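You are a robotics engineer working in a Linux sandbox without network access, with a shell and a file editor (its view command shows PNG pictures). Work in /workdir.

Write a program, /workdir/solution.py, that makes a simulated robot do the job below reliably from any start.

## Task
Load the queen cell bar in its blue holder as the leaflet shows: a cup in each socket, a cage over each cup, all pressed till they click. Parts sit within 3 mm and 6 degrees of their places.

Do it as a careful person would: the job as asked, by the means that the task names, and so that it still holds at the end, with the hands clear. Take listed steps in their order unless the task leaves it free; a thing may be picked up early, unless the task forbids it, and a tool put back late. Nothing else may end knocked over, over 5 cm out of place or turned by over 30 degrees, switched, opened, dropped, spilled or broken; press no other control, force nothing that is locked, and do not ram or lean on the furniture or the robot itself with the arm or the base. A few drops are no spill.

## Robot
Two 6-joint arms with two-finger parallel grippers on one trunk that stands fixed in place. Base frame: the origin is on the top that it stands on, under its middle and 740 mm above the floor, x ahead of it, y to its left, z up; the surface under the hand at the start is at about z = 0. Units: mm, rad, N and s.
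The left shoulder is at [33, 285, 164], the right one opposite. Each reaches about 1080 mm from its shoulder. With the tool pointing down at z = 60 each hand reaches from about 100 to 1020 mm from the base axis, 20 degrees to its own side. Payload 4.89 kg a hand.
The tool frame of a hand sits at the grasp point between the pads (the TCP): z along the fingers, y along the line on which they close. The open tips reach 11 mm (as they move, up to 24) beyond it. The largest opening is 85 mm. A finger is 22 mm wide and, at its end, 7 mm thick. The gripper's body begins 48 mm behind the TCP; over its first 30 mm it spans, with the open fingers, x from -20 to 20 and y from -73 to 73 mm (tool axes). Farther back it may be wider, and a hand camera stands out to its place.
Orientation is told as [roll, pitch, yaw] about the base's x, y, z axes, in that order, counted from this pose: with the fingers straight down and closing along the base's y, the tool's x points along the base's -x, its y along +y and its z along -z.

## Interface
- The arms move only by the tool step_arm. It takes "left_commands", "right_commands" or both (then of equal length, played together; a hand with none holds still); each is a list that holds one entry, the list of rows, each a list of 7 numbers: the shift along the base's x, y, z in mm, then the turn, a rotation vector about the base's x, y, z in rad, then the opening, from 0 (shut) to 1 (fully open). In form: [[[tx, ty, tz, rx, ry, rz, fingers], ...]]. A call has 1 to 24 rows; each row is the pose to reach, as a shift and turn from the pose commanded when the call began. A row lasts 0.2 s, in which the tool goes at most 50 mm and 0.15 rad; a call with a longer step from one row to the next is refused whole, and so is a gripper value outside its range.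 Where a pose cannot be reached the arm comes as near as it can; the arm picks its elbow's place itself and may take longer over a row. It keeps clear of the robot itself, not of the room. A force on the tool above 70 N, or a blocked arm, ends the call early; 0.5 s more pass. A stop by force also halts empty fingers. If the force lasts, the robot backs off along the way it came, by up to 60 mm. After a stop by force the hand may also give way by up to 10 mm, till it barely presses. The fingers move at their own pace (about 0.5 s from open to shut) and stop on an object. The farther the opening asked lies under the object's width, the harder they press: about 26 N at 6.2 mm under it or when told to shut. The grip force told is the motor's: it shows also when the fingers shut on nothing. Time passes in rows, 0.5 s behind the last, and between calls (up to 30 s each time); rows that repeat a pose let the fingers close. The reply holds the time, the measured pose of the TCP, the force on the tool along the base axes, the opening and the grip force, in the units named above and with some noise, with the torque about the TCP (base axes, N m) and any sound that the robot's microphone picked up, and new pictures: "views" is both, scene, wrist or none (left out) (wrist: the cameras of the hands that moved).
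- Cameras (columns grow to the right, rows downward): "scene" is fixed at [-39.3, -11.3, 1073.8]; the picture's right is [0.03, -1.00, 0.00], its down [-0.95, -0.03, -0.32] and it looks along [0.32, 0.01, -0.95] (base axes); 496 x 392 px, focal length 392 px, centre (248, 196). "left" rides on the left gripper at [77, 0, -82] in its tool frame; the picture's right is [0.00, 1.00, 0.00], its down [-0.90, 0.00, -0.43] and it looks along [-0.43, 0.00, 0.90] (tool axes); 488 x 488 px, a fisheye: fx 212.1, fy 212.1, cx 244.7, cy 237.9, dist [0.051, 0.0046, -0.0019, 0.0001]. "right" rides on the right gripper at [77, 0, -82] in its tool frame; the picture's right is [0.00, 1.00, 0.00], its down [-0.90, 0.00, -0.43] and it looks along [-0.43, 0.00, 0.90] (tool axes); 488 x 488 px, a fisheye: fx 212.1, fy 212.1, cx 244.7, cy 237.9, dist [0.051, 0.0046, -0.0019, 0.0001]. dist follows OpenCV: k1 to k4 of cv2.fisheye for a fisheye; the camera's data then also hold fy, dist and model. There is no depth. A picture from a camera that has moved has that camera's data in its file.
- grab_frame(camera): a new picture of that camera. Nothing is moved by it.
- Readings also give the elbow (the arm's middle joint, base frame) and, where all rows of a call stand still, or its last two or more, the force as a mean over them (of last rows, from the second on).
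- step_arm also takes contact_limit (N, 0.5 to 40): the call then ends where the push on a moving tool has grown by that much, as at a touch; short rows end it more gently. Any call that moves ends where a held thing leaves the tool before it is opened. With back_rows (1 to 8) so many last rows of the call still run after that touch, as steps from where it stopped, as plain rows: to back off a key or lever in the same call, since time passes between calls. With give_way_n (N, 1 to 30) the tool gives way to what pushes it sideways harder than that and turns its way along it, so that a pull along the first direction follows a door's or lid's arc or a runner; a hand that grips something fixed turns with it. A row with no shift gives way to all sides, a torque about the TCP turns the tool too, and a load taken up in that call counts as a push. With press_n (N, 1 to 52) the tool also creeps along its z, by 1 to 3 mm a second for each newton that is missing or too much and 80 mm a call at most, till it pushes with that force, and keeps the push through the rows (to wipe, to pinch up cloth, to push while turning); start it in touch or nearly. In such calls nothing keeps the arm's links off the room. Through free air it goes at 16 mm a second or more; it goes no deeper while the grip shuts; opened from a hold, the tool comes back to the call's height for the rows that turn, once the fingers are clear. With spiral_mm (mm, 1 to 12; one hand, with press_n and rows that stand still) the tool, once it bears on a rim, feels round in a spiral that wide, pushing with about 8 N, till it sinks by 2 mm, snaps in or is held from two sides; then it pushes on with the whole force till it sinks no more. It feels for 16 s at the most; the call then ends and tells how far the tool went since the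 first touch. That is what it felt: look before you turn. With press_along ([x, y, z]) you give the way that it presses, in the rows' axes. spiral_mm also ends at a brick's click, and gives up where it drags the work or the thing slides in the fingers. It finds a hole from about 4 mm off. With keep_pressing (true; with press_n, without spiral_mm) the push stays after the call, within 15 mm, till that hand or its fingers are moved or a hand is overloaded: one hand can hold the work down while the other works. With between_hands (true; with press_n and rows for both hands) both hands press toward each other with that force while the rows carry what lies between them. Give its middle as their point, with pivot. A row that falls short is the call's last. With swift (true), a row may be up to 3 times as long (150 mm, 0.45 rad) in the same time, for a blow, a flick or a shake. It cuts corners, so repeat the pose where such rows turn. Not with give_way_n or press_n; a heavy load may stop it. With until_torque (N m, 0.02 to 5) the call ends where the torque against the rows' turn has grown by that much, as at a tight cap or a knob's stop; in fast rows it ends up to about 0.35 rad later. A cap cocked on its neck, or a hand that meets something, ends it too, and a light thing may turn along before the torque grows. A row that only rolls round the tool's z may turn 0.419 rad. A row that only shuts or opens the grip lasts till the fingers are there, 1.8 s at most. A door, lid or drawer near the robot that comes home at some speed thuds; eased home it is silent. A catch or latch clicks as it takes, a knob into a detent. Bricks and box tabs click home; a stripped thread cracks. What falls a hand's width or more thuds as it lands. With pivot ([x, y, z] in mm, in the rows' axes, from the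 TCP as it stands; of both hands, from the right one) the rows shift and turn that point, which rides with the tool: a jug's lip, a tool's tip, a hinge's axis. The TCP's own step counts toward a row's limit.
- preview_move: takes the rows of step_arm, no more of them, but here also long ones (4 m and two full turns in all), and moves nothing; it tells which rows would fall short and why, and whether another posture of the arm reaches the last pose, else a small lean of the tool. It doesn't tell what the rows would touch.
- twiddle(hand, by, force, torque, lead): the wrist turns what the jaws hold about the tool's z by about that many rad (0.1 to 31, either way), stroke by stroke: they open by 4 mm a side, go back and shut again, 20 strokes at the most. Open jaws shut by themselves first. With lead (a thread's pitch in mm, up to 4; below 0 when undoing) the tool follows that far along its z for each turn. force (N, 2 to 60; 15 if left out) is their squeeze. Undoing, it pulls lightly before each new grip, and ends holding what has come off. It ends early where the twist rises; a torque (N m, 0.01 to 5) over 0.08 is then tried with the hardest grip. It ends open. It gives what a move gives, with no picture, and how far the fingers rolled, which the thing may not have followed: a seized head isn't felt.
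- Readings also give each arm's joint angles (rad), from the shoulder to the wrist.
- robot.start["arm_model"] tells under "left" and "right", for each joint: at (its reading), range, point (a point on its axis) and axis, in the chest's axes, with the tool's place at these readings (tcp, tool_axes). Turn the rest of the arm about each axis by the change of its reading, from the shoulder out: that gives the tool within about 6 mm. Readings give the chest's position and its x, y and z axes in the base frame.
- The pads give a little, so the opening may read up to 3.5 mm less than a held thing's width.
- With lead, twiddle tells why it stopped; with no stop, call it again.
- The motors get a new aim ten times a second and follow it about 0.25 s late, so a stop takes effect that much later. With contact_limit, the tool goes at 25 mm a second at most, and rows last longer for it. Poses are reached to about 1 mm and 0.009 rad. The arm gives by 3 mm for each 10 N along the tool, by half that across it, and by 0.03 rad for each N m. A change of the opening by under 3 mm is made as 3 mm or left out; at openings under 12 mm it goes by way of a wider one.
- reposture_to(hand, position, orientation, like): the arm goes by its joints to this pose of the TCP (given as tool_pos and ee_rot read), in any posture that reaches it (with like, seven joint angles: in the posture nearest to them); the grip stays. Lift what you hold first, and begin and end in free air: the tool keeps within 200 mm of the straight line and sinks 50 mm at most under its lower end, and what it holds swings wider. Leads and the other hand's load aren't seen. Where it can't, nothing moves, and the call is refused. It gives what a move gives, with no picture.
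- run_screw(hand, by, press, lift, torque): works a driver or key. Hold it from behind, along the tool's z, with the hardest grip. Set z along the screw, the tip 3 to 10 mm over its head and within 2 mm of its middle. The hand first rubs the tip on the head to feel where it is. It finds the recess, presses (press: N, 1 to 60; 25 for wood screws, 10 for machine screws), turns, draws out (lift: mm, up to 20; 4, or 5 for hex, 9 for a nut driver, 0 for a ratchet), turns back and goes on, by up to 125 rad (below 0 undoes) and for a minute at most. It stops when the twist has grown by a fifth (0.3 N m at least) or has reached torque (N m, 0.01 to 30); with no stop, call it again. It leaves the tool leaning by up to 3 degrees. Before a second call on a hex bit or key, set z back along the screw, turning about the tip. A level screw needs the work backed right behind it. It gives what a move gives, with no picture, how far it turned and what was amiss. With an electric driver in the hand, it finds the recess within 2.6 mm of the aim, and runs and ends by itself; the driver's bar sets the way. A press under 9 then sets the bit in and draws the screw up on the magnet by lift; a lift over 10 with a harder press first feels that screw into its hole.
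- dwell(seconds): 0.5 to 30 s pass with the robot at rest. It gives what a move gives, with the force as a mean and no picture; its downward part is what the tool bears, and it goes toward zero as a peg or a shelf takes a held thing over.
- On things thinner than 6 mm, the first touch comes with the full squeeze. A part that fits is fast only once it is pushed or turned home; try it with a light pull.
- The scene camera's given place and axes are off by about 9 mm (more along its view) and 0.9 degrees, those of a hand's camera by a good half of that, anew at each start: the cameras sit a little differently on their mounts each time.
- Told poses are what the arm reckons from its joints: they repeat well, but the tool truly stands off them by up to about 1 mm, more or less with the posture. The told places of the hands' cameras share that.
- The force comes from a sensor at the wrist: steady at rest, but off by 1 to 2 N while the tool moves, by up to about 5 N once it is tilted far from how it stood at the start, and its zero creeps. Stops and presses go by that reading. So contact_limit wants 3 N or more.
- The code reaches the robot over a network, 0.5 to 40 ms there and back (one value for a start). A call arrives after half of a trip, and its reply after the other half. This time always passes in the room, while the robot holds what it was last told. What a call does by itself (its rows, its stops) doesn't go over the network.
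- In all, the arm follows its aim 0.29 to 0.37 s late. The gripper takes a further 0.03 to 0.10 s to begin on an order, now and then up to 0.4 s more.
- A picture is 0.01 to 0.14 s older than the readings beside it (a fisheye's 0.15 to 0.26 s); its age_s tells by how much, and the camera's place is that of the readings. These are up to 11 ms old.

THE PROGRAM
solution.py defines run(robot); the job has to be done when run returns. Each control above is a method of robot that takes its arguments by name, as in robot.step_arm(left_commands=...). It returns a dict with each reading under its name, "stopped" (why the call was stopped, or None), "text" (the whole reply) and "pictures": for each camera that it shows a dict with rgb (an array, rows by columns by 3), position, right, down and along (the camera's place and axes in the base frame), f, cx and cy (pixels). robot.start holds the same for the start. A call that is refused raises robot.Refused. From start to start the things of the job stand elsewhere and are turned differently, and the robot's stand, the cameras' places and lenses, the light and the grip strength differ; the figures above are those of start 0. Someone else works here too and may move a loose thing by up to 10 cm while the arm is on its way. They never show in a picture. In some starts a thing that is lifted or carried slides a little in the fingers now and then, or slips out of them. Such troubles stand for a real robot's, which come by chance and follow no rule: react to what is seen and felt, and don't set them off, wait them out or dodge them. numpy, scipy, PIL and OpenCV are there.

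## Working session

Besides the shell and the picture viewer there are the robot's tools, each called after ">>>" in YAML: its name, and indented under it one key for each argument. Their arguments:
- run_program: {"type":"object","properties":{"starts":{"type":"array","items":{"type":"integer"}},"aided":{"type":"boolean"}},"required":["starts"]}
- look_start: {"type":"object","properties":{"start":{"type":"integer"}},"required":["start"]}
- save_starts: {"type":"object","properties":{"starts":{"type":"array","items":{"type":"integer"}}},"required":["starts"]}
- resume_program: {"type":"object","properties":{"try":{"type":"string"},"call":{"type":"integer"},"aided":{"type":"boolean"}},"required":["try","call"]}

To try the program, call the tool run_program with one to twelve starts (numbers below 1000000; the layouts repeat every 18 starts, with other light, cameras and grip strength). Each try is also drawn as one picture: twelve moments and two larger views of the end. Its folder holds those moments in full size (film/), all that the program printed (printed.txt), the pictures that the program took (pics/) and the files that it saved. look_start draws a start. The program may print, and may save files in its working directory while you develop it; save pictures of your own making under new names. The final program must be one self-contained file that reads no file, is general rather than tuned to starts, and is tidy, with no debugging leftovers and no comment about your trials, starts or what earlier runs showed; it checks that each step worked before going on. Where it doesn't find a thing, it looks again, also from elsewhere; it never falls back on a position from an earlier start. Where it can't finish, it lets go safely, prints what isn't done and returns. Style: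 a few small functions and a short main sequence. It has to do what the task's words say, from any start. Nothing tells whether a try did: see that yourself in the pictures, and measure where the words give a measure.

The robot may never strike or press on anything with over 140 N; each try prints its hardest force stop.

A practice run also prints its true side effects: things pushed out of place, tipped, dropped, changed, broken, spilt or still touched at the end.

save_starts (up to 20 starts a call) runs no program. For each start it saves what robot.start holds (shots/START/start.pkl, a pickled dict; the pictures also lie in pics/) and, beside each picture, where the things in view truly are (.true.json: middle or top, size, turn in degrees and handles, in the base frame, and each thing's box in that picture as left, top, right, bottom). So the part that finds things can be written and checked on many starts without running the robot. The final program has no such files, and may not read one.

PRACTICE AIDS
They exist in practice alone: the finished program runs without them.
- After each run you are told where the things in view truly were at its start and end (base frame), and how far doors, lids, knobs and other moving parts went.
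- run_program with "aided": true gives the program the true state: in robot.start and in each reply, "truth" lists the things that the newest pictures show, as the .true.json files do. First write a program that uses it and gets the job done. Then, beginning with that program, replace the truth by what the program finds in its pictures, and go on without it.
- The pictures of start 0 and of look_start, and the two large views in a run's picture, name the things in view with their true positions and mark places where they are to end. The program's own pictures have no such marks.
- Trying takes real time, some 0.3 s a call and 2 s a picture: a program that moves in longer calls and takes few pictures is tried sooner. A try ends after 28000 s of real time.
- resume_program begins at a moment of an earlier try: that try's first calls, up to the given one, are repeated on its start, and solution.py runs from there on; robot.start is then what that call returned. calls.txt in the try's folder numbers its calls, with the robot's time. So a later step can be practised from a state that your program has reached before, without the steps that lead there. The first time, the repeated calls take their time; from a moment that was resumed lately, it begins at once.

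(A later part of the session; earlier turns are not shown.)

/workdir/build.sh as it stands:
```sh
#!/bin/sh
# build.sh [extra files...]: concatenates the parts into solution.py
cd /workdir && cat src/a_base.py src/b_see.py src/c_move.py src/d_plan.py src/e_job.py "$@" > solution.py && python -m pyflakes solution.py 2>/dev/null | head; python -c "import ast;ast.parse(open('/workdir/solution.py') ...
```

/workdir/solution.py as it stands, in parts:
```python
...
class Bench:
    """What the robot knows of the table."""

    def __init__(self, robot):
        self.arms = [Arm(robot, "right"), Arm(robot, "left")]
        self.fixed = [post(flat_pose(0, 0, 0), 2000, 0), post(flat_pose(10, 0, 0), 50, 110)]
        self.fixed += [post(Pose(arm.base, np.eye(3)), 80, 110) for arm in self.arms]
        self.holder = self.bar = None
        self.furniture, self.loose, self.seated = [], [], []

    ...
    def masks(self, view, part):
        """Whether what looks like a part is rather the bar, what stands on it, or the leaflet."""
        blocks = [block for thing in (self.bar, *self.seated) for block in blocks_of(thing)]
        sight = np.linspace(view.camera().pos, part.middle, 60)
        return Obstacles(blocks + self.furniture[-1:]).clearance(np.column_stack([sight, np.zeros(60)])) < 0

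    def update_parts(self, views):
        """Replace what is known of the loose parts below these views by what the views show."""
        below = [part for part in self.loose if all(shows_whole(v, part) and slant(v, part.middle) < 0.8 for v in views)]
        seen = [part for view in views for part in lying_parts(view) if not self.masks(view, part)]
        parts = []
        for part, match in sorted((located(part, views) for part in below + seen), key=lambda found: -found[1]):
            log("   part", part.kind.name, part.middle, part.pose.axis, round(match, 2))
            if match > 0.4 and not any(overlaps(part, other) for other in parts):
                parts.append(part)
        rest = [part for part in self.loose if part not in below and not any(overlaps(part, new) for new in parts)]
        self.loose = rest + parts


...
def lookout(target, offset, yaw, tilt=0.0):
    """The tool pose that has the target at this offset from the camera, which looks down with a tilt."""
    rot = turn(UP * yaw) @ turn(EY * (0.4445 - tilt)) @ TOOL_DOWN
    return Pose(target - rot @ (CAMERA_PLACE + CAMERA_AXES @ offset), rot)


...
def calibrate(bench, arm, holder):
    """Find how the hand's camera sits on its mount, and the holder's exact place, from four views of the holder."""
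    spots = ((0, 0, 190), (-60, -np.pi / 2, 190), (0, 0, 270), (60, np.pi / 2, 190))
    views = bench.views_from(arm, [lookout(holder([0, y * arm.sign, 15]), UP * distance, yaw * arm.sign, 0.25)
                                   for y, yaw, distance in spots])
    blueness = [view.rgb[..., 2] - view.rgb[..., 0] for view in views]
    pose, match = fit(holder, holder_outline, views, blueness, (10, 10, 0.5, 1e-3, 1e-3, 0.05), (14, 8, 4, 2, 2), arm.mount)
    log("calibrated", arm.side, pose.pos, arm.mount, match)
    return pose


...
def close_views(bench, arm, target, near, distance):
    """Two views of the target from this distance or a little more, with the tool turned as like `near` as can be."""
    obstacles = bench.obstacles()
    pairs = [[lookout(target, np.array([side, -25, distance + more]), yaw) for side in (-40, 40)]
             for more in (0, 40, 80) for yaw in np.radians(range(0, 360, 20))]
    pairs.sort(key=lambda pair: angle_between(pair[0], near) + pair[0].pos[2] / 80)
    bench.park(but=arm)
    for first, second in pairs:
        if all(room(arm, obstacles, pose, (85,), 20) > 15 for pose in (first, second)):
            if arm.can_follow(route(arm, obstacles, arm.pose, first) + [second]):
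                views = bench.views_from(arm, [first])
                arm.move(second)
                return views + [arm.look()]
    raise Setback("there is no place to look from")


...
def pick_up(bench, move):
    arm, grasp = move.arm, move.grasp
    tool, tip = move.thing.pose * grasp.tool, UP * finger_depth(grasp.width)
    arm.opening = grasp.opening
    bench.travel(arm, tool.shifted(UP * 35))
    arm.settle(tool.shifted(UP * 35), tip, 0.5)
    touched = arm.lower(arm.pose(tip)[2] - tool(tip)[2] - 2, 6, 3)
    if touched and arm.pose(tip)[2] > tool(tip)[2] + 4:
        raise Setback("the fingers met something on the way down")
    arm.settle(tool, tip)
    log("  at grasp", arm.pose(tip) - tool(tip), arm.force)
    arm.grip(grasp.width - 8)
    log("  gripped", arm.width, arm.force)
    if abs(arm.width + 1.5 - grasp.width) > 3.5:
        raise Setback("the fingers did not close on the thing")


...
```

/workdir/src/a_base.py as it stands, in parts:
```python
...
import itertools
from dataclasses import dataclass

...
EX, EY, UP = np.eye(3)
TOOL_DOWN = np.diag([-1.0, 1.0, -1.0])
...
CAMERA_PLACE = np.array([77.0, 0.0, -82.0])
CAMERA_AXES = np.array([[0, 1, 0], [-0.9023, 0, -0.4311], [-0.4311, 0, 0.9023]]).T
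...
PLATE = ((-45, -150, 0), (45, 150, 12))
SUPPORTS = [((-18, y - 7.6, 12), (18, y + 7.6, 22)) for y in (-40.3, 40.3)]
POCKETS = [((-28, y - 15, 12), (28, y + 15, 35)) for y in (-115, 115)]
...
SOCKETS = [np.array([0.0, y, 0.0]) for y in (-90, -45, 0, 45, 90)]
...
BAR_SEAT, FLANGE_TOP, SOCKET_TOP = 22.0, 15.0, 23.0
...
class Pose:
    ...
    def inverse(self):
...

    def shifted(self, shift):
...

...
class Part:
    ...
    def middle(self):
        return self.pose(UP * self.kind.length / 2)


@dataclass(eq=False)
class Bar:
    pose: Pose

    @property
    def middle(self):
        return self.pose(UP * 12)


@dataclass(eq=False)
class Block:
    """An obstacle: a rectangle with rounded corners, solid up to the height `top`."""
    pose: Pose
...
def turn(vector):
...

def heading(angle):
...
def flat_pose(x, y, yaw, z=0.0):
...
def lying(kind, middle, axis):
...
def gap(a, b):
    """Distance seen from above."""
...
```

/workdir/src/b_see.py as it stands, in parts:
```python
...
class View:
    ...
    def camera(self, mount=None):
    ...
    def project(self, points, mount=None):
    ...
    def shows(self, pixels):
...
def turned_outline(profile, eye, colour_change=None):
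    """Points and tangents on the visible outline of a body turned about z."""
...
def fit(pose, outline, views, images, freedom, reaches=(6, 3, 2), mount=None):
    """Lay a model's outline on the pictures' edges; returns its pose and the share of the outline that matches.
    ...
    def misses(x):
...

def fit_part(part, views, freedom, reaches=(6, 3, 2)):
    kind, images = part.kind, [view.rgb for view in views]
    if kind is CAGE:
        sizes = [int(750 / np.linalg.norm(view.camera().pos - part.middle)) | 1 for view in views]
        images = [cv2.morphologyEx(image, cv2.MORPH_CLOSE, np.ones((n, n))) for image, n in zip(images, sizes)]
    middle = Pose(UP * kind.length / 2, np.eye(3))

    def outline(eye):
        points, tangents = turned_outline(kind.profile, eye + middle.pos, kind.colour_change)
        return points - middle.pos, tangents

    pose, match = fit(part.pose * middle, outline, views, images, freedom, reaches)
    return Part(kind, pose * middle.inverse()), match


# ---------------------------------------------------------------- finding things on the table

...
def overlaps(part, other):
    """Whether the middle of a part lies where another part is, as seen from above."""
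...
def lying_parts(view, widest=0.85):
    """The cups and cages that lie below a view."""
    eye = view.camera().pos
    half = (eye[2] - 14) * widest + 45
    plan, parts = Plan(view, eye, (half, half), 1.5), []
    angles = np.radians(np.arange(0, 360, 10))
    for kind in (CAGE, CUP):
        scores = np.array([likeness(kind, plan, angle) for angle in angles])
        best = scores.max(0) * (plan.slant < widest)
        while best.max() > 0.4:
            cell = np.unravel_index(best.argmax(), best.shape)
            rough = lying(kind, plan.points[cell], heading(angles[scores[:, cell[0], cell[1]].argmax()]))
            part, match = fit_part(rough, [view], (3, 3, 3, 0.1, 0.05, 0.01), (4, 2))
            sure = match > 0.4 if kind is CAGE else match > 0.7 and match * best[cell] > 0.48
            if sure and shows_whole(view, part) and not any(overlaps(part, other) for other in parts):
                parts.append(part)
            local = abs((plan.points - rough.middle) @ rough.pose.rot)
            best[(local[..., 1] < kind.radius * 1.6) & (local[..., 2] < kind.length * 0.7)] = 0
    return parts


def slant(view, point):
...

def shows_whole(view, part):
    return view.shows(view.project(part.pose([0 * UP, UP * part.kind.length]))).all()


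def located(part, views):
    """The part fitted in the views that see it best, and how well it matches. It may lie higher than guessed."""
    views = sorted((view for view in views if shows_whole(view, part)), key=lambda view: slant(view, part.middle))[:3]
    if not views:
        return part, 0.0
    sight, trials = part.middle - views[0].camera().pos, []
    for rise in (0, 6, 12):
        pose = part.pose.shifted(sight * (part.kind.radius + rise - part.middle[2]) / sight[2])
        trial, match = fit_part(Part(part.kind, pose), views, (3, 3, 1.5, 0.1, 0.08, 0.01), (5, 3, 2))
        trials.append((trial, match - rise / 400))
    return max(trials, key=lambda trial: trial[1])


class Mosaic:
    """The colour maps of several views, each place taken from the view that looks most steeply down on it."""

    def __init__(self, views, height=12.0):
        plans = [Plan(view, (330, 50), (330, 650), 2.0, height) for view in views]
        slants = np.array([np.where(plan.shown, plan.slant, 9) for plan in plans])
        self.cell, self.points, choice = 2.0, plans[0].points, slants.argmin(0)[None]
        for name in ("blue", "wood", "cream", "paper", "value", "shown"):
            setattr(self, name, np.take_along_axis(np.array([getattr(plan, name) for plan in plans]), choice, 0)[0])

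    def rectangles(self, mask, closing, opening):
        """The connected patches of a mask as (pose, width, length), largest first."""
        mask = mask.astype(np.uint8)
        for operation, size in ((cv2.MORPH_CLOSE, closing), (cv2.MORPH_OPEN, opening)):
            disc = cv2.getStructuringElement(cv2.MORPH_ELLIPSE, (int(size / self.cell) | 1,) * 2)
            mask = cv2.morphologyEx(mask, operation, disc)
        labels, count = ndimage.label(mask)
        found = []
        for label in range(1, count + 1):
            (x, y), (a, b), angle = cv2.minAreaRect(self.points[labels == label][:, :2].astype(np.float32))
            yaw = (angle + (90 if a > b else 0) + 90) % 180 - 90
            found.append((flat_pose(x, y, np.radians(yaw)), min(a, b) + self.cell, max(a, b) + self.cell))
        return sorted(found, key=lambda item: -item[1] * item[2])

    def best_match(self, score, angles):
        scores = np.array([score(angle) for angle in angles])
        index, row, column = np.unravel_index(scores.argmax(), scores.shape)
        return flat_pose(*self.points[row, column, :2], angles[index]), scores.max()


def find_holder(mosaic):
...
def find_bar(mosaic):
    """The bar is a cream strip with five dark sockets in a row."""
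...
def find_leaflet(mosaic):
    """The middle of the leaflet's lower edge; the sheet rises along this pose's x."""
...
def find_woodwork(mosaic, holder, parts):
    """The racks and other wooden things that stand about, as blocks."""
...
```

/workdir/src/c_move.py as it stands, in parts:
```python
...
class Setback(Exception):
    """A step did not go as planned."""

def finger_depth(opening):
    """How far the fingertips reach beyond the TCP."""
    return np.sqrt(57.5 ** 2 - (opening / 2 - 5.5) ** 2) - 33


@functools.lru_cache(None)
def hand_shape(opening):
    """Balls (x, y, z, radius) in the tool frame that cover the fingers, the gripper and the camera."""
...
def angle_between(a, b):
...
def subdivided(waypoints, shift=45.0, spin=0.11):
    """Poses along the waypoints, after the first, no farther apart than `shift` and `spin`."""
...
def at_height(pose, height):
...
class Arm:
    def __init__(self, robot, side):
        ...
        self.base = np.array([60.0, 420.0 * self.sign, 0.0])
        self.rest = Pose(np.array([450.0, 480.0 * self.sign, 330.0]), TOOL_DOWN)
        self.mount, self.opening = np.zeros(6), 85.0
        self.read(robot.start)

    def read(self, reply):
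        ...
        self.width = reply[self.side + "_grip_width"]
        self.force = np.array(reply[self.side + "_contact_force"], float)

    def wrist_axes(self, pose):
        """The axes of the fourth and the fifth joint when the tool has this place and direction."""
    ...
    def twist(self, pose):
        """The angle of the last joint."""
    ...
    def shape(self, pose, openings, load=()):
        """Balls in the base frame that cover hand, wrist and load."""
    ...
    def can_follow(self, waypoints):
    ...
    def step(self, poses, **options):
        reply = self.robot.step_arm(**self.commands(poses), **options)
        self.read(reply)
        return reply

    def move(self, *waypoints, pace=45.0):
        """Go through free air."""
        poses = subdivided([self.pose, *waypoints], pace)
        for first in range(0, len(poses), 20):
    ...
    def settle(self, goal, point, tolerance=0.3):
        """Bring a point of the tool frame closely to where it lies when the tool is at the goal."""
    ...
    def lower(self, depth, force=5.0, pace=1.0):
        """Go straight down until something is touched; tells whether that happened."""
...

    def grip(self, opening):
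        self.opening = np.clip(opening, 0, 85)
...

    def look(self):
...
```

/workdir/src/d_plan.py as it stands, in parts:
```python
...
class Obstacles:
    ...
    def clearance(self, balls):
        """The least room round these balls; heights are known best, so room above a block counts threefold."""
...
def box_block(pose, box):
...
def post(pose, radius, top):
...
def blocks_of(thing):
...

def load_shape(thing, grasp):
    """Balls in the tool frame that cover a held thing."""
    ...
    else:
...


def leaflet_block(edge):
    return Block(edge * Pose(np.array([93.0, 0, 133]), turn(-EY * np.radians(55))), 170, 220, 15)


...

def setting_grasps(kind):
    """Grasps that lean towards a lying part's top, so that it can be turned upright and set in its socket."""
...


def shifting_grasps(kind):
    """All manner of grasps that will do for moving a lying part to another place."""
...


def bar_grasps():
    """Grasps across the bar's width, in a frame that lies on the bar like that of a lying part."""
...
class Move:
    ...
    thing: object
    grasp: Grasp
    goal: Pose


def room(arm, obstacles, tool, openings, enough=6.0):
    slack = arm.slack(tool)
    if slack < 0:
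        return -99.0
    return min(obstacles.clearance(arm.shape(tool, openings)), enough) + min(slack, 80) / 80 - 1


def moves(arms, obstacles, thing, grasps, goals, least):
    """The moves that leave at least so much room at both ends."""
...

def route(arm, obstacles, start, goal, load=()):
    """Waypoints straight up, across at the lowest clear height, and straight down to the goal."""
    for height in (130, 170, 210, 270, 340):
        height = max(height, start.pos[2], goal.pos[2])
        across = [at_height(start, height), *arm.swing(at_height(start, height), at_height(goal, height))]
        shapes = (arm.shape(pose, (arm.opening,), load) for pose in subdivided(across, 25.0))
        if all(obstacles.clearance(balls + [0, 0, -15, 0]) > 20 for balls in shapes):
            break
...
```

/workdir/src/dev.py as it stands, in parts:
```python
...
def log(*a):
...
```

View /workdir/v/a.png

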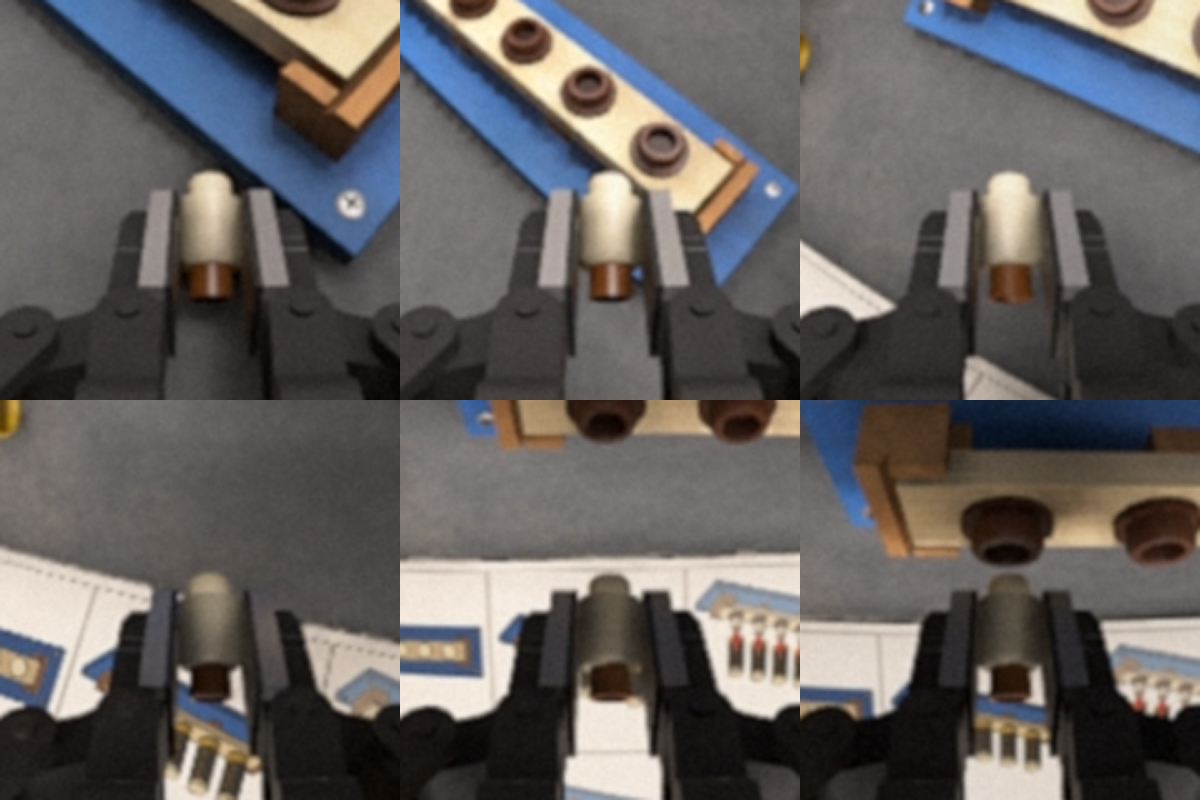

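```bash
cd /workdir
python - <<'E'
s=open('src/c_move.py').read()
s=s.replace('''        self.mount, self.opening = np.zeros(6), 85.0
''','''        self.mount, self.opening, self.clicked, self.task = np.zeros(6), 85.0, False, None
''')
s=s.replace('''        self.force = np.array(reply[self.side + "_contact_force"], float)
''','''        self.force = np.array(reply[self.side + "_contact_force"], float)
        self.clicked |= any(sound in reply["text"] for sound in ("snap", "click"))
''')
s=s.replace('''        self.read(reply)
        return reply
''','''        self.read(reply)
        if self.task and self.width < self.task.grasp.width - 5:
            self.task = None
            raise Lost("the thing slipped out of the fingers")
        return reply
''')
s=s.replace('''def finger_depth(opening):''','''class Lost(Setback):
    """Things are no longer where they were last seen."""


def finger_depth(opening):''')
s=s.replace('''    def grip(self, opening):''','''    def push(self, force):
        """Push straight down with this force and ease off again."""
        self.step([self.pose] * 8, press_n=force)
        self.step(subdivided([self.pose, self.pose.shifted(UP * (force / 3 + 3))], 8.0))

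    def grip(self, opening):''')
open('src/c_move.py','w').write(s)

s=open('src/d_plan.py').read()
s=s.replace('''    return min(obstacles.clearance(arm.shape(tool, openings)), enough) + min(slack, 80) / 80 - 1
''','''    balls = arm.shape(tool, openings)
    return min(obstacles.clearance(balls), 3 * (balls[:, 2] - balls[:, 3]).min(), enough) + min(slack, 80) / 80 - 1
''')
s=s.replace('''    for height in (130, 170, 210, 270, 340):''','''    for height in (80, 105, 130, 160, 190, 220, 270, 340):''')
s=s.replace('''        if all(obstacles.clearance(balls + [0, 0, -15, 0]) > 20 for balls in shapes):''','''        if all(obstacles.clearance(balls - [0, 0, 6, 0]) > 15 and (balls[:, 2] - balls[:, 3]).min() > 30 for balls in shapes):''')
s=s.replace('''def setting_grasps(kind):''','''@functools.lru_cache(None)
def setting_grasps(kind):''').replace('''def shifting_grasps(kind):''','''@functools.lru_cache(None)
def shifting_grasps(kind):''')
open('src/d_plan.py','w').write(s)

s=open('src/b_see.py').read()
a=s.index('def located'); b=s.index('class Mosaic')
s=s[:a]+'''def located(thing, views, rises=(0, 6, 12)):
    """The thing fitted in the views that see it best, and how well it matches. It may lie higher than the table."""
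    views = sorted((view for view in views if shows_whole(view, thing)), key=lambda view: slant(view, thing.middle))[:3]
    trials = [(thing, 0.0)]
    for rise in rises if views else ():
        sight = thing.middle - views[0].camera().pos
        pose = thing.pose.shifted(sight * (thing.rest_height + rise - thing.middle[2]) / sight[2])
        trial, match = fit_thing(replace(thing, pose=pose), views, (3, 3, 1.5), (5, 3, 2))
        trials.append((trial, match - rise / 400))
    return max(trials, key=lambda trial: trial[1])


'''+s[b:]
a=s.index('def fit_part'); b=s.index('# ---------------------------------------------------------------- finding things')
s=s[:a]+'''def fit_thing(thing, views, shift, reaches, spin=None):
    """Fit a part or the bar, which may be off by `shift` along the base's axes and by `spin` about its own."""
    images = [view.rgb for view in views]
    if isinstance(thing, Bar):
        pose, match = fit(thing.pose, bar_outline, views, images, (*shift, *(spin or (0.01, 0.01, 0.03))), reaches)
        return Bar(pose), match
    kind, middle = thing.kind, Pose(UP * thing.kind.length / 2, np.eye(3))
    if kind is CAGE:
        sizes = [int(750 / np.linalg.norm(view.camera().pos - thing.middle)) | 1 for view in views]
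        images = [cv2.morphologyEx(image, cv2.MORPH_CLOSE, np.ones((n, n))) for image, n in zip(images, sizes)]

    def outline(eye):
        points, tangents = turned_outline(kind.profile, eye + middle.pos, kind.colour_change)
        return points - middle.pos, tangents

    pose, match = fit(thing.pose * middle, outline, views, images, (*shift, *(spin or (0.1, 0.08, 0.01))), reaches)
    return Part(kind, pose * middle.inverse()), match


'''+s[b:]
s=s.replace("fit_part(rough, [view], (3, 3, 3, 0.1, 0.05, 0.01), (4, 2))","fit_thing(rough, [view], (3, 3, 3), (4, 2), (0.1, 0.05, 0.01))")
s=s.replace('''def shows_whole(view, part):
    return view.shows(view.project(part.pose([0 * UP, UP * part.kind.length]))).all()''','''def shows_whole(view, thing):
    return view.shows(view.project(thing.spine[[0, -1]] if isinstance(thing, Part) else thing.spine[4:-4])).all()''')
open('src/b_see.py','w').write(s)

s=open('src/a_base.py').read()
s=s.replace("from dataclasses import dataclass","from dataclasses import dataclass, replace")
s=s.replace('''        return self.pose(UP * self.kind.length / 2)
''','''        return self.pose(UP * self.kind.length / 2)

    @property
    def spine(self):
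        return self.pose(np.outer(np.linspace(0, self.kind.length, 5), UP))

    @property
    def rest_height(self):
        return self.kind.radius
''')
s=s.replace('''        return self.pose(UP * 12)
''','''        return self.pose(UP * 12)

    @property
    def spine(self):
        return self.pose([(0, y, 12) for y in range(-110, 111, 20)])
''').replace('''class Bar:
    pose: Pose
''','''class Bar:
    pose: Pose
    rest_height = 12.0
''')
open('src/a_base.py','w').write(s)
s=open('src/d_plan.py').read()
a=s.index('def load_shape'); b=s.index('def leaflet_block')
s=s[:a]+s[b:]
s=s.replace('''    grasp: Grasp
    goal: Pose
''','''    grasp: Grasp
    goal: Pose

    @property
    def load(self):
        """Balls in the tool frame that cover the held thing."""
        held = replace(self.thing, pose=self.grasp.tool.inverse())
        return [(*point, 22 if isinstance(held, Bar) else held.kind.radius) for point in held.spine]
''')
s=s.replace("def route(arm, obstacles, start, goal, load=()):","def route(arm, obstacles, start, goal):").replace("(arm.opening,), load) for pose in subdivided","(arm.opening,), load) for pose in subdivided").replace('''    for height in (80,''','''    load = arm.task.load if arm.task else ()
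    for height in (80,''')
open('src/d_plan.py','w').write(s)
E
cat > src/e_job.py <<'E'


class Bench:
    """What the robot knows of the table."""

    def __init__(self, robot):
        self.arms = [Arm(robot, "right"), Arm(robot, "left")]
        self.fixed = [post(flat_pose(10, 0, 0), 50, 110)] + [post(flat_pose(*arm.base[:2], 0), 80, 110) for arm in self.arms]
        self.holder = self.bar = None
        self.leaflet, self.woodwork, self.loose, self.seated, self.misses = [], [], [], [], []
        self.surveyed = self.bar_seated = False

    def obstacles(self, without=None):
        things = [thing for thing in (self.bar, *self.loose, *self.seated) if thing not in (None, without)]
        return Obstacles(self.fixed + self.leaflet + self.woodwork + [block for thing in things for block in blocks_of(thing)])

    def park(self, but=None):
        for arm in self.arms:
            if arm is not but and np.linalg.norm(arm.pose.pos - arm.rest.pos) > 20:
                arm.move(*route(arm, self.obstacles(), arm.pose, arm.rest))

    def travel(self, arm, goal):
        self.park(but=arm)
        arm.move(*route(arm, self.obstacles(), arm.pose, goal), pace=30.0 if arm.task else 45.0)

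    def views_from(self, arm, poses):
        arm.opening, views = 85.0, []
        for pose in poses:
            self.travel(arm, pose)
            views.append(arm.look())
        return views

    def masks(self, view, part):
        """Whether what looks like a part is rather the bar, what stands on it, or the leaflet."""
        blocks = self.leaflet + [block for thing in (self.bar, *self.seated) for block in blocks_of(thing)]
        sight = np.linspace(view.camera().pos, part.middle, 60)
        return Obstacles(blocks).clearance(np.column_stack([sight, np.zeros(60)])) < 0

    def update_parts(self, views):
        """Replace what is known of the loose parts below these views by what the views show."""
        below = [part for part in self.loose if all(shows_whole(v, part) and slant(v, part.middle) < 0.8 for v in views)]
        seen = [part for view in views for part in lying_parts(view) if not self.masks(view, part)]
        parts = []
        for part, match in sorted((located(part, views) for part in below + seen), key=lambda found: -found[1]):
            if match > 0.4 and not any(overlaps(part, other) for other in parts):
                log("   part", part.kind.name, part.middle, part.pose.axis, round(match, 2))
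                parts.append(part)
        rest = [part for part in self.loose if part not in below and not any(overlaps(part, new) for new in parts)]
        self.loose = rest + parts


# ---------------------------------------------------------------- looking

def lookout(target, offset, yaw, tilt=0.0):
    """The tool pose that has the target at this offset from the camera, which looks down with a tilt."""
    rot = turn(UP * yaw) @ turn(EY * (0.4445 - tilt)) @ TOOL_DOWN
    return Pose(target - rot @ (CAMERA_PLACE + CAMERA_AXES @ offset), rot)


def overview(bench):
    views = []
    for arm in bench.arms:
        spots = [(x, 25 + y * arm.sign, 218.0) for x, y in ((487, 355), (310, 355), (267, 115), (487, 115))]
        views += bench.views_from(arm, [Pose(np.array(spot), TOOL_DOWN) for spot in spots])
    return views


def calibrate(bench, arm, holder):
    """Find how the hand's camera sits on its mount, and the holder's exact place, from four views of the holder."""
    spots = ((0, 0, 190), (-60, -np.pi / 2, 190), (0, 0, 270), (60, np.pi / 2, 190))
    views = bench.views_from(arm, [lookout(holder([0, y * arm.sign, 15]), UP * distance, yaw * arm.sign, 0.25)
                                   for y, yaw, distance in spots])
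    blueness = [view.rgb[..., 2] - view.rgb[..., 0] for view in views]
    pose, match = fit(holder, holder_outline, views, blueness, (10, 10, 0.5, 1e-3, 1e-3, 0.05), (14, 8, 4, 2, 2), arm.mount)
    log("calibrated", arm.side, pose.pos, arm.mount, match)
    if match < 0.5:
        raise Lost("the holder's outline was not found")
    return pose


def survey(bench):
    views = overview(bench)
    if not bench.holder:
        rough = find_holder(Mosaic(views))
        if not rough:
            raise Lost("the holder was not found")
        left, right = (calibrate(bench, arm, rough) for arm in bench.arms[::-1])
        bench.holder = Pose((left.pos + right.pos) / 2 * [1, 1, 0], left.rot)
        bench.fixed += [box_block(bench.holder, box) for box in (PLATE, *SUPPORTS, *POCKETS)]
    mosaic = Mosaic(views)
    leaflet, bar = find_leaflet(mosaic), bench.bar.pose if bench.bar_seated else find_bar(mosaic)
    if not bar:
        raise Lost("the bar was not found")
    bench.bar, bench.leaflet, bench.loose = Bar(bar), [leaflet_block(leaflet)] if leaflet else [], []
    bench.update_parts(views)
    bench.woodwork, bench.surveyed = find_woodwork(mosaic, bench.holder, bench.loose), True
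    log("surveyed", len(bench.loose), "bar", bar.pos, "leaflet", leaflet and leaflet.pos, [(b.pose.pos[:2], b.top) for b in bench.woodwork if b.top != 22])


def close_views(bench, arm, thing, near):
    """Two close views of a thing, with the tool turned as like the pose `near` as can be."""
    obstacles, distance = bench.obstacles(), 200 if isinstance(thing, Bar) else 160
    pairs = [[lookout(thing.middle, np.array([side, ahead, distance + more]), yaw) for side in (-40, 40)]
             for more in (0, 40, 80) for ahead in (-25, -70) for yaw in np.radians(range(0, 360, 20))]
    pairs.sort(key=lambda pair: angle_between(pair[0], near) + pair[0].pos[2] / 80 + gap(pair[0].pos, thing.middle) / 60)
    bench.park(but=arm)
    for first, second in pairs:
        if all(room(arm, obstacles, pose, (85,), 20) > 15 for pose in (first, second)):
            if arm.can_follow(route(arm, obstacles, arm.pose, first) + [second]):
                views = bench.views_from(arm, [first])
                arm.move(second)
                return views + [arm.look()]
    raise Setback("there is no place to look from")


def inspect(bench, arm, thing, near):
    """Look closely at a thing and at the parts round it; returns the thing as it lies now."""
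    views = close_views(bench, arm, thing, near)
    if isinstance(thing, Bar):
        bench.bar, match = located(thing, views, (0, 12, 22, 30))
        log("bar", bench.bar.pose.pos, bench.bar.pose.rot[:, 1], match)
        if match < 0.6:
            raise Lost("the bar is not where it was")
    bench.update_parts(views)
    if isinstance(thing, Bar):
        return bench.bar
    for part in sorted(bench.loose, key=lambda part: gap(part.middle, thing.middle)):
        if part.kind is thing.kind and gap(part.middle, thing.middle) < 25:
            return part
    raise Setback(f"a {thing.kind.name} is not where it was")


def check_hold(move):
    """Look at the held thing, and correct the grasp if it has slid in the fingers."""
    arm = move.arm
    view = arm.look()
    view.tool, view.clear = Pose(np.zeros(3), np.eye(3)), np.ones_like(view.clear)
    held = replace(move.thing, pose=move.grasp.tool.inverse())
    spin = (0.05, 0.005, 0.005) if isinstance(held, Bar) else (0.01, 0.05, 0.01)
    seen, match = fit_thing(held, [view], (3, 0.5, 3), (8, 4, 2), spin)
    change = held.pose.inverse() * seen.pose
    log("  hold", change.pos, Rotation.from_matrix(change.rot).as_rotvec(degrees=True), round(match, 2), "grasp", move.grasp.tool.pos, Rotation.from_matrix(move.grasp.tool.rot).as_rotvec().round(4).tolist())


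# ---------------------------------------------------------------- handling

def best_move(bench, candidates):
    """The best of these moves that its arm can really follow; grasps that have missed before come last."""
    def merit(move):
        pick = move.thing.pose * move.grasp.tool
        return move.merit - 3 * sum(gap(pick.pos, miss.pos) < 8 and angle_between(pick, miss) < 0.3 for miss in bench.misses)

    obstacles = bench.obstacles()
    for move in sorted(candidates, key=merit, reverse=True)[:60]:
        arm, pick, place = move.arm, move.thing.pose * move.grasp.tool, move.goal * move.grasp.tool
        bench.park(but=arm)
        if arm.can_follow(route(arm, obstacles, arm.pose, pick) + route(arm, obstacles, pick, place)):
            log("move", arm.side, round(move.merit, 1), move.thing.middle, "tool", pick.axis, pick.rot[:, 0], "to", move.goal.pos, place.axis, move.grasp.opening)
            return move
    return None


def take(bench, things, grasps, goals, least):
    """Pick up the best placed of these things so that it can be brought to one of its goals.

    Returns the move that has begun, or None if none of the things can be got at.
    """
    def choose(arms, things, least):
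        return best_move(bench, [move for thing in things for move in
                                 moves(arms, bench.obstacles(thing), thing, grasps(thing), goals(thing), least)])

    move = choose(bench.arms, things, least)
    if move:
        thing = inspect(bench, move.arm, move.thing, move.thing.pose * move.grasp.tool)
        move = choose([move.arm], [thing], least - 1)
        if not move:
            raise Setback("on a closer look there is no room for the fingers")
        pick_up(bench, move)
    return move


def pick_up(bench, move):
    arm, grasp = move.arm, move.grasp
    tool, tip = move.thing.pose * grasp.tool, UP * finger_depth(grasp.width)
    bench.misses.append(tool)
    arm.opening = grasp.opening
    bench.travel(arm, tool.shifted(UP * 35))
    arm.settle(tool.shifted(UP * 35), tip, 0.5)
    if arm.lower(arm.pose(tip)[2] - tool(tip)[2] - 2, 5, 3) and arm.pose(tip)[2] > tool(tip)[2] + 4:
        raise Setback("the fingers met something on the way down")
    arm.settle(tool, tip)
    log("  at grasp", arm.pose(tip) - tool(tip), arm.force)
    arm.grip(grasp.width - 8)
    log("  gripped", arm.width, arm.force)
    if not -4 < arm.width - grasp.width < 2:
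        arm.grip(grasp.opening)
        raise Setback("the fingers did not close on the thing")
    bench.misses.pop()
    arm.task = move
    if move.thing in bench.loose:
        bench.loose.remove(move.thing)


def let_go(arm):
    grasp, arm.task = arm.task.grasp, None
    arm.grip(grasp.width + 8)
    arm.move(arm.pose.shifted(UP * 45), pace=15.0)


def lay_down(bench, arm, goal):
    """Lay the held thing on the table."""
    move = arm.task
    bench.travel(arm, goal.shifted(UP * 20) * move.grasp.tool)
    arm.lower(24, 4, 1.5)
    let_go(arm)
    if isinstance(move.thing, Part):
        bench.loose.append(Part(move.thing.kind, goal))


def insert(bench, move, above):
    """Lower the held thing into its place; where it lands on a rim, feel round for the way in."""
    arm = move.arm
    bench.travel(arm, move.goal.shifted(UP * above) * move.grasp.tool)
    check_hold(move)
    foot = move.grasp.tool.inverse().pos
    for x, y in ((0, 0), (1.5, 0), (-1.5, 0), (0, 1.5), (0, -1.5), (3, 0), (-3, 0), (2, 2), (-2, -2), (2, -2), (-2, 2)):
        arm.settle(move.goal * Pose(np.array([x, y, above]), np.eye(3)) * move.grasp.tool, foot)
        arm.lower(above + 2, 5, 1.5)
        height = arm.pose(foot)[2] - move.goal.pos[2]
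        log("  down", (x, y), move.goal.inverse()(arm.pose(foot)), arm.force)
        if height < 3.5:
            return let_go(arm)
        above = height + 3
        arm.move(arm.pose.shifted(UP * 3))
    raise Setback("it would not go in")


def press_home(bench, arm, part):
    """Press a part that stands in its place till it clicks."""
    top, tip = part.spine[-1], UP * finger_depth(0)
    above = Pose(top + tip + UP * 12, TOOL_DOWN)
    arm.opening, arm.clicked = 0.0, False
    bench.travel(arm, Pose(above.pos, above.rot @ turn(UP * (np.clip(arm.twist(arm.pose), -2, 2) - arm.twist(above)))))
    arm.settle(Pose(above.pos, arm.pose.rot), tip)
    for force in (22, 32, 45):
        if not arm.lower(arm.pose(tip)[2] - top[2] + 3, 4):
            raise Lost(f"the {part.kind.name} is not in its place")
        log("  top", arm.pose(tip) - top)
        arm.push(force)
        if arm.clicked:
            arm.lower(8, 4)
            log("  top after", arm.pose(tip) - top)
            return arm.move(arm.pose.shifted(UP * 20))
    raise Setback("no click")


def free_places(bench, part):
    """Poses on free table nearby in which a part lies well for being set in its socket."""
    obstacles, kind = bench.obstacles(), part.kind
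    spots = [np.array([x, y, 0.0]) for x in range(190, 461, 15) for y in range(-380, 381, 15)]
    spots = [spot for spot in spots if all(gap(spot, arm.base) > 230 for arm in bench.arms)]
    spots.sort(key=lambda spot: gap(spot, part.middle) / 15 - min(obstacles.clearance(np.array([[*spot, 0]])), 75))
    places, grasp = [], setting_grasps(kind)[0]
    while spots and len(places) < 14:
        for yaw in np.radians(range(0, 360, 30)):
            pose = lying(kind, spots[0] + UP * (kind.radius + 1), heading(yaw)).pose
            if any(room(arm, obstacles, pose * grasp.tool, (grasp.opening + 20,), 9) > 5.5 for arm in bench.arms):
                places.append(pose)
        spots = [spot for spot in spots if gap(spot, spots[0]) > 70]
    return places


def make_way(bench, wanted, movable=True):
    """Move one of the wanted things, or else a part that lies close to them, to a free place."""
    close = [part for part in bench.loose if part not in wanted
             and any(gap(part.middle, thing.spine).min() < 70 for thing in wanted)]
    own = wanted if movable else []
    for parts, least in ((own, 2), (close, 2), (own, -1), (close, -1), (own, -5)):
        move = take(bench, parts, lambda part: shifting_grasps(part.kind), lambda part: free_places(bench, part), least)
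        if move:
            return lay_down(bench, move.arm, move.goal)
    raise Lost("nothing can be got at")


# ---------------------------------------------------------------- the job

def seat_bar(bench):
    on_holder = [part for part in bench.loose if (abs(bench.holder.inverse()(part.spine))[:, :2] < [45, 150]).all(1).any()]
    if on_holder:
        return make_way(bench, on_holder)
    seats = [bench.holder * flat_pose(0, 0, yaw, BAR_SEAT) for yaw in (0, np.pi)]
    move = take(bench, [bench.bar], lambda bar: bar_grasps(), lambda bar: seats, 2)
    if not move:
        return make_way(bench, [bench.bar], movable=False)
    insert(bench, move, 20)
    bench.bar = Bar(move.goal)
    bar = inspect(bench, move.arm, bench.bar, move.arm.pose)
    if np.linalg.norm(bar.spine - Bar(move.goal).spine, axis=1).max() > 3:
        raise Setback("the bar does not sit in the holder")
    bench.bar, bench.bar_seated = Bar(seats[0]), True
    return True


def set_part(bench, kind, socket):
    parts = [part for part in bench.loose if part.kind is kind]
    if not parts:
        raise Lost(f"no {kind.name} is in sight")
    seats = [bench.bar.pose * flat_pose(*socket[:2], yaw, kind.seat) for yaw in np.radians(range(0, 360, 20))]
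    move = take(bench, parts, lambda part: setting_grasps(kind), lambda part: seats, 2)
    if not move:
        return make_way(bench, parts)
    insert(bench, move, 13 if kind is CUP else 40)
    part = Part(kind, move.goal)
    bench.seated.append(part)
    try:
        press_home(bench, move.arm, part)
    except Lost:
        bench.seated.remove(part)
        raise
    return True


def withdraw(bench):
    """Put back whatever is held, and lift the hands clear."""
    for arm in bench.arms:
        try:
            if arm.task:
                lay_down(bench, arm, arm.task.thing.pose)
        except Setback:
            bench.surveyed = False
            if arm.task:
                arm.lower(arm.pose.pos[2], 4, 4)
                let_go(arm)
        arm.step(subdivided([arm.pose, at_height(arm.pose, max(arm.pose.pos[2], 130))]))


def achieve(bench, step, *arguments):
    """Repeat a step till it tells that it is done, recovering from setbacks."""
    for _ in range(16):
        try:
            if not bench.surveyed:
                survey(bench)
            if step(bench, *arguments):
                return True
        except Setback as setback:
            print("Trying again:", setback)
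            log("SETBACK", setback)
            bench.surveyed &= not isinstance(setback, Lost)
            withdraw(bench)
    return False


def run(robot):
    bench = Bench(robot)
    steps = [("the bar", seat_bar)]
    steps += [(f"{kind.name} {number}", set_part, kind, socket)
              for kind in (CUP, CAGE) for number, socket in enumerate(SOCKETS, 1)]
    while steps and achieve(bench, *steps[0][1:]):
        log("DONE", steps.pop(0)[0])
    bench.park()
    print("Not done: " + ", ".join(step[0] for step in steps) if steps else "The cell bar is loaded.")
E
./build.sh src/dev.py
```

```text
1214 solution.py
```

>>> run_program:
  starts: [8,4]
  aided: true

```text
start 8: the program ran to its end; ended at 1287 s after 793 calls; force stops 0; side effects: none; picture: runs/011_start8/film.png
truly, at the start (base frame, mm): cell bar middle [199.0, 84.0, 12.0], turned -96.0 degrees; queen cell cup middle [356.0, 158.0, 9.0], turned -46.0 degrees; roller cage middle [204.0, -192.0, 14.0], turned -160.0 degrees; queen cell cup middle [117.0, 81.0, 9.0], turned 143.0 degrees; roller cage middle [111.0, -26.0, 14.0], turned 153.0 degrees; queen cell cup middle [416.0, 326.0, 9.0], turned -151.0 degrees; roller cage middle [381.0, -348.0, 14.0], turned -140.0 degrees; queen cell cup middle [127.0, 174.0, 9.0], turned -163.0 degrees; roller cage middle [385.0, -208.0, 14.0], turned 15.0 degrees; queen cell cup middle [402.0, 382.0, 9.0], turned -178.0 degrees; roller cage middle [265.0, -164.0, 14.0], turned 116.0 degrees; cell bar leaflet middle [573.0, -60.0, 133.0], turned -88.0 degrees; cage rack middle [303.0, -262.0, 11.0], turned -74.0 degrees; cup rack middle [290.0, 305.0, 10.0], turned -90.0 degrees
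truly, at the end (base frame, mm): cell bar middle [290.0, 41.0, 34.0], turned 90.0 degrees; queen cell cup middle [290.0, -49.0, 55.0], turned 173.0 degrees; roller cage middle [204.0, -192.0, 14.0], turned -160.0 degrees; queen cell cup middle [117.0, 81.0, 9.0], turned 143.0 degrees; roller cage middle [111.0, -26.0, 14.0], turned 153.0 degrees; queen cell cup middle [415.0, 84.0, 9.0], turned 0.0 degrees; roller cage middle [381.0, -348.0, 14.0], turned -140.0 degrees; queen cell cup middle [290.0, -4.0, 55.0], turned 2.0 degrees; roller cage middle [385.0, -208.0, 14.0], turned 15.0 degrees; queen cell cup middle [402.0, 382.0, 9.0], turned -178.0 degrees; roller cage middle [265.0, -164.0, 14.0], turned 116.0 degrees; frame bottom bar middle [320.0, 625.0, 25.0], turned -90.0 degrees; frame top bar middle [260.0, 625.0, 30.0], turned -90.0 degrees; bar rest middle [290.0, 625.0, 10.0], turned -90.0 degrees; cup rack middle [290.0, 305.0, 10.0], turned -90.0 degrees; cage rack middle [303.0, -262.0, 11.0], turned -74.0 degrees
Trying again: the fingers met something on the way down
Trying again: the bar is not where it was
Not done: cup 3, cup 4, cup 5, cage 1, cage 2, cage 3, cage 4, cage 5

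start 4: the program ran to its end; ended at 2026 s after 1368 calls; force stops 0; side effects: none; picture: runs/011_start4/film.png
truly, at the start (base frame, mm): cell bar middle [103.0, -159.0, 12.0], turned -77.0 degrees; queen cell cup middle [250.0, 396.0, 9.0], turned 44.0 degrees; roller cage middle [243.0, -141.0, 14.0], turned 167.0 degrees; queen cell cup middle [466.0, 153.0, 9.0], turned 173.0 degrees; roller cage middle [448.0, -304.0, 14.0], turned 101.0 degrees; queen cell cup middle [422.0, 320.0, 9.0], turned 76.0 degrees; roller cage middle [456.0, -238.0, 14.0], turned 32.0 degrees; queen cell cup middle [214.0, 287.0, 9.0], turned -78.0 degrees; roller cage middle [273.0, -40.0, 14.0], turned 104.0 degrees; queen cell cup middle [423.0, 260.0, 9.0], turned -54.0 degrees; roller cage middle [423.0, 10.0, 14.0], turned 179.0 degrees; cell bar leaflet middle [609.0, 33.0, 133.0], turned -93.0 degrees; cage rack middle [340.0, -225.0, 11.0], turned -90.0 degrees
truly, at the end (base frame, mm): cell bar middle [340.0, 39.0, 34.0], turned -90.0 degrees; roller cage middle [340.0, -6.0, 73.0], turned 1.0 degrees; roller cage middle [340.0, -51.0, 73.0], turned -8.0 degrees; roller cage middle [340.0, 39.0, 73.0], turned -14.0 degrees; queen cell cup middle [340.0, -51.0, 55.0], turned 18.0 degrees; roller cage middle [340.0, 129.0, 73.0], turned 78.0 degrees; roller cage middle [340.0, 84.0, 73.0], turned 170.0 degrees; frame bottom bar middle [370.0, 625.0, 25.0], turned -90.0 degrees; frame top bar middle [310.0, 625.0, 30.0], turned -90.0 degrees; bar rest middle [340.0, 625.0, 10.0], turned -90.0 degrees; cup rack middle [340.0, 305.0, 10.0], turned -90.0 degrees; cage rack middle [340.0, -225.0, 11.0], turned -90.0 degrees
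Trying again: it would not go in
The cell bar is loaded.
```

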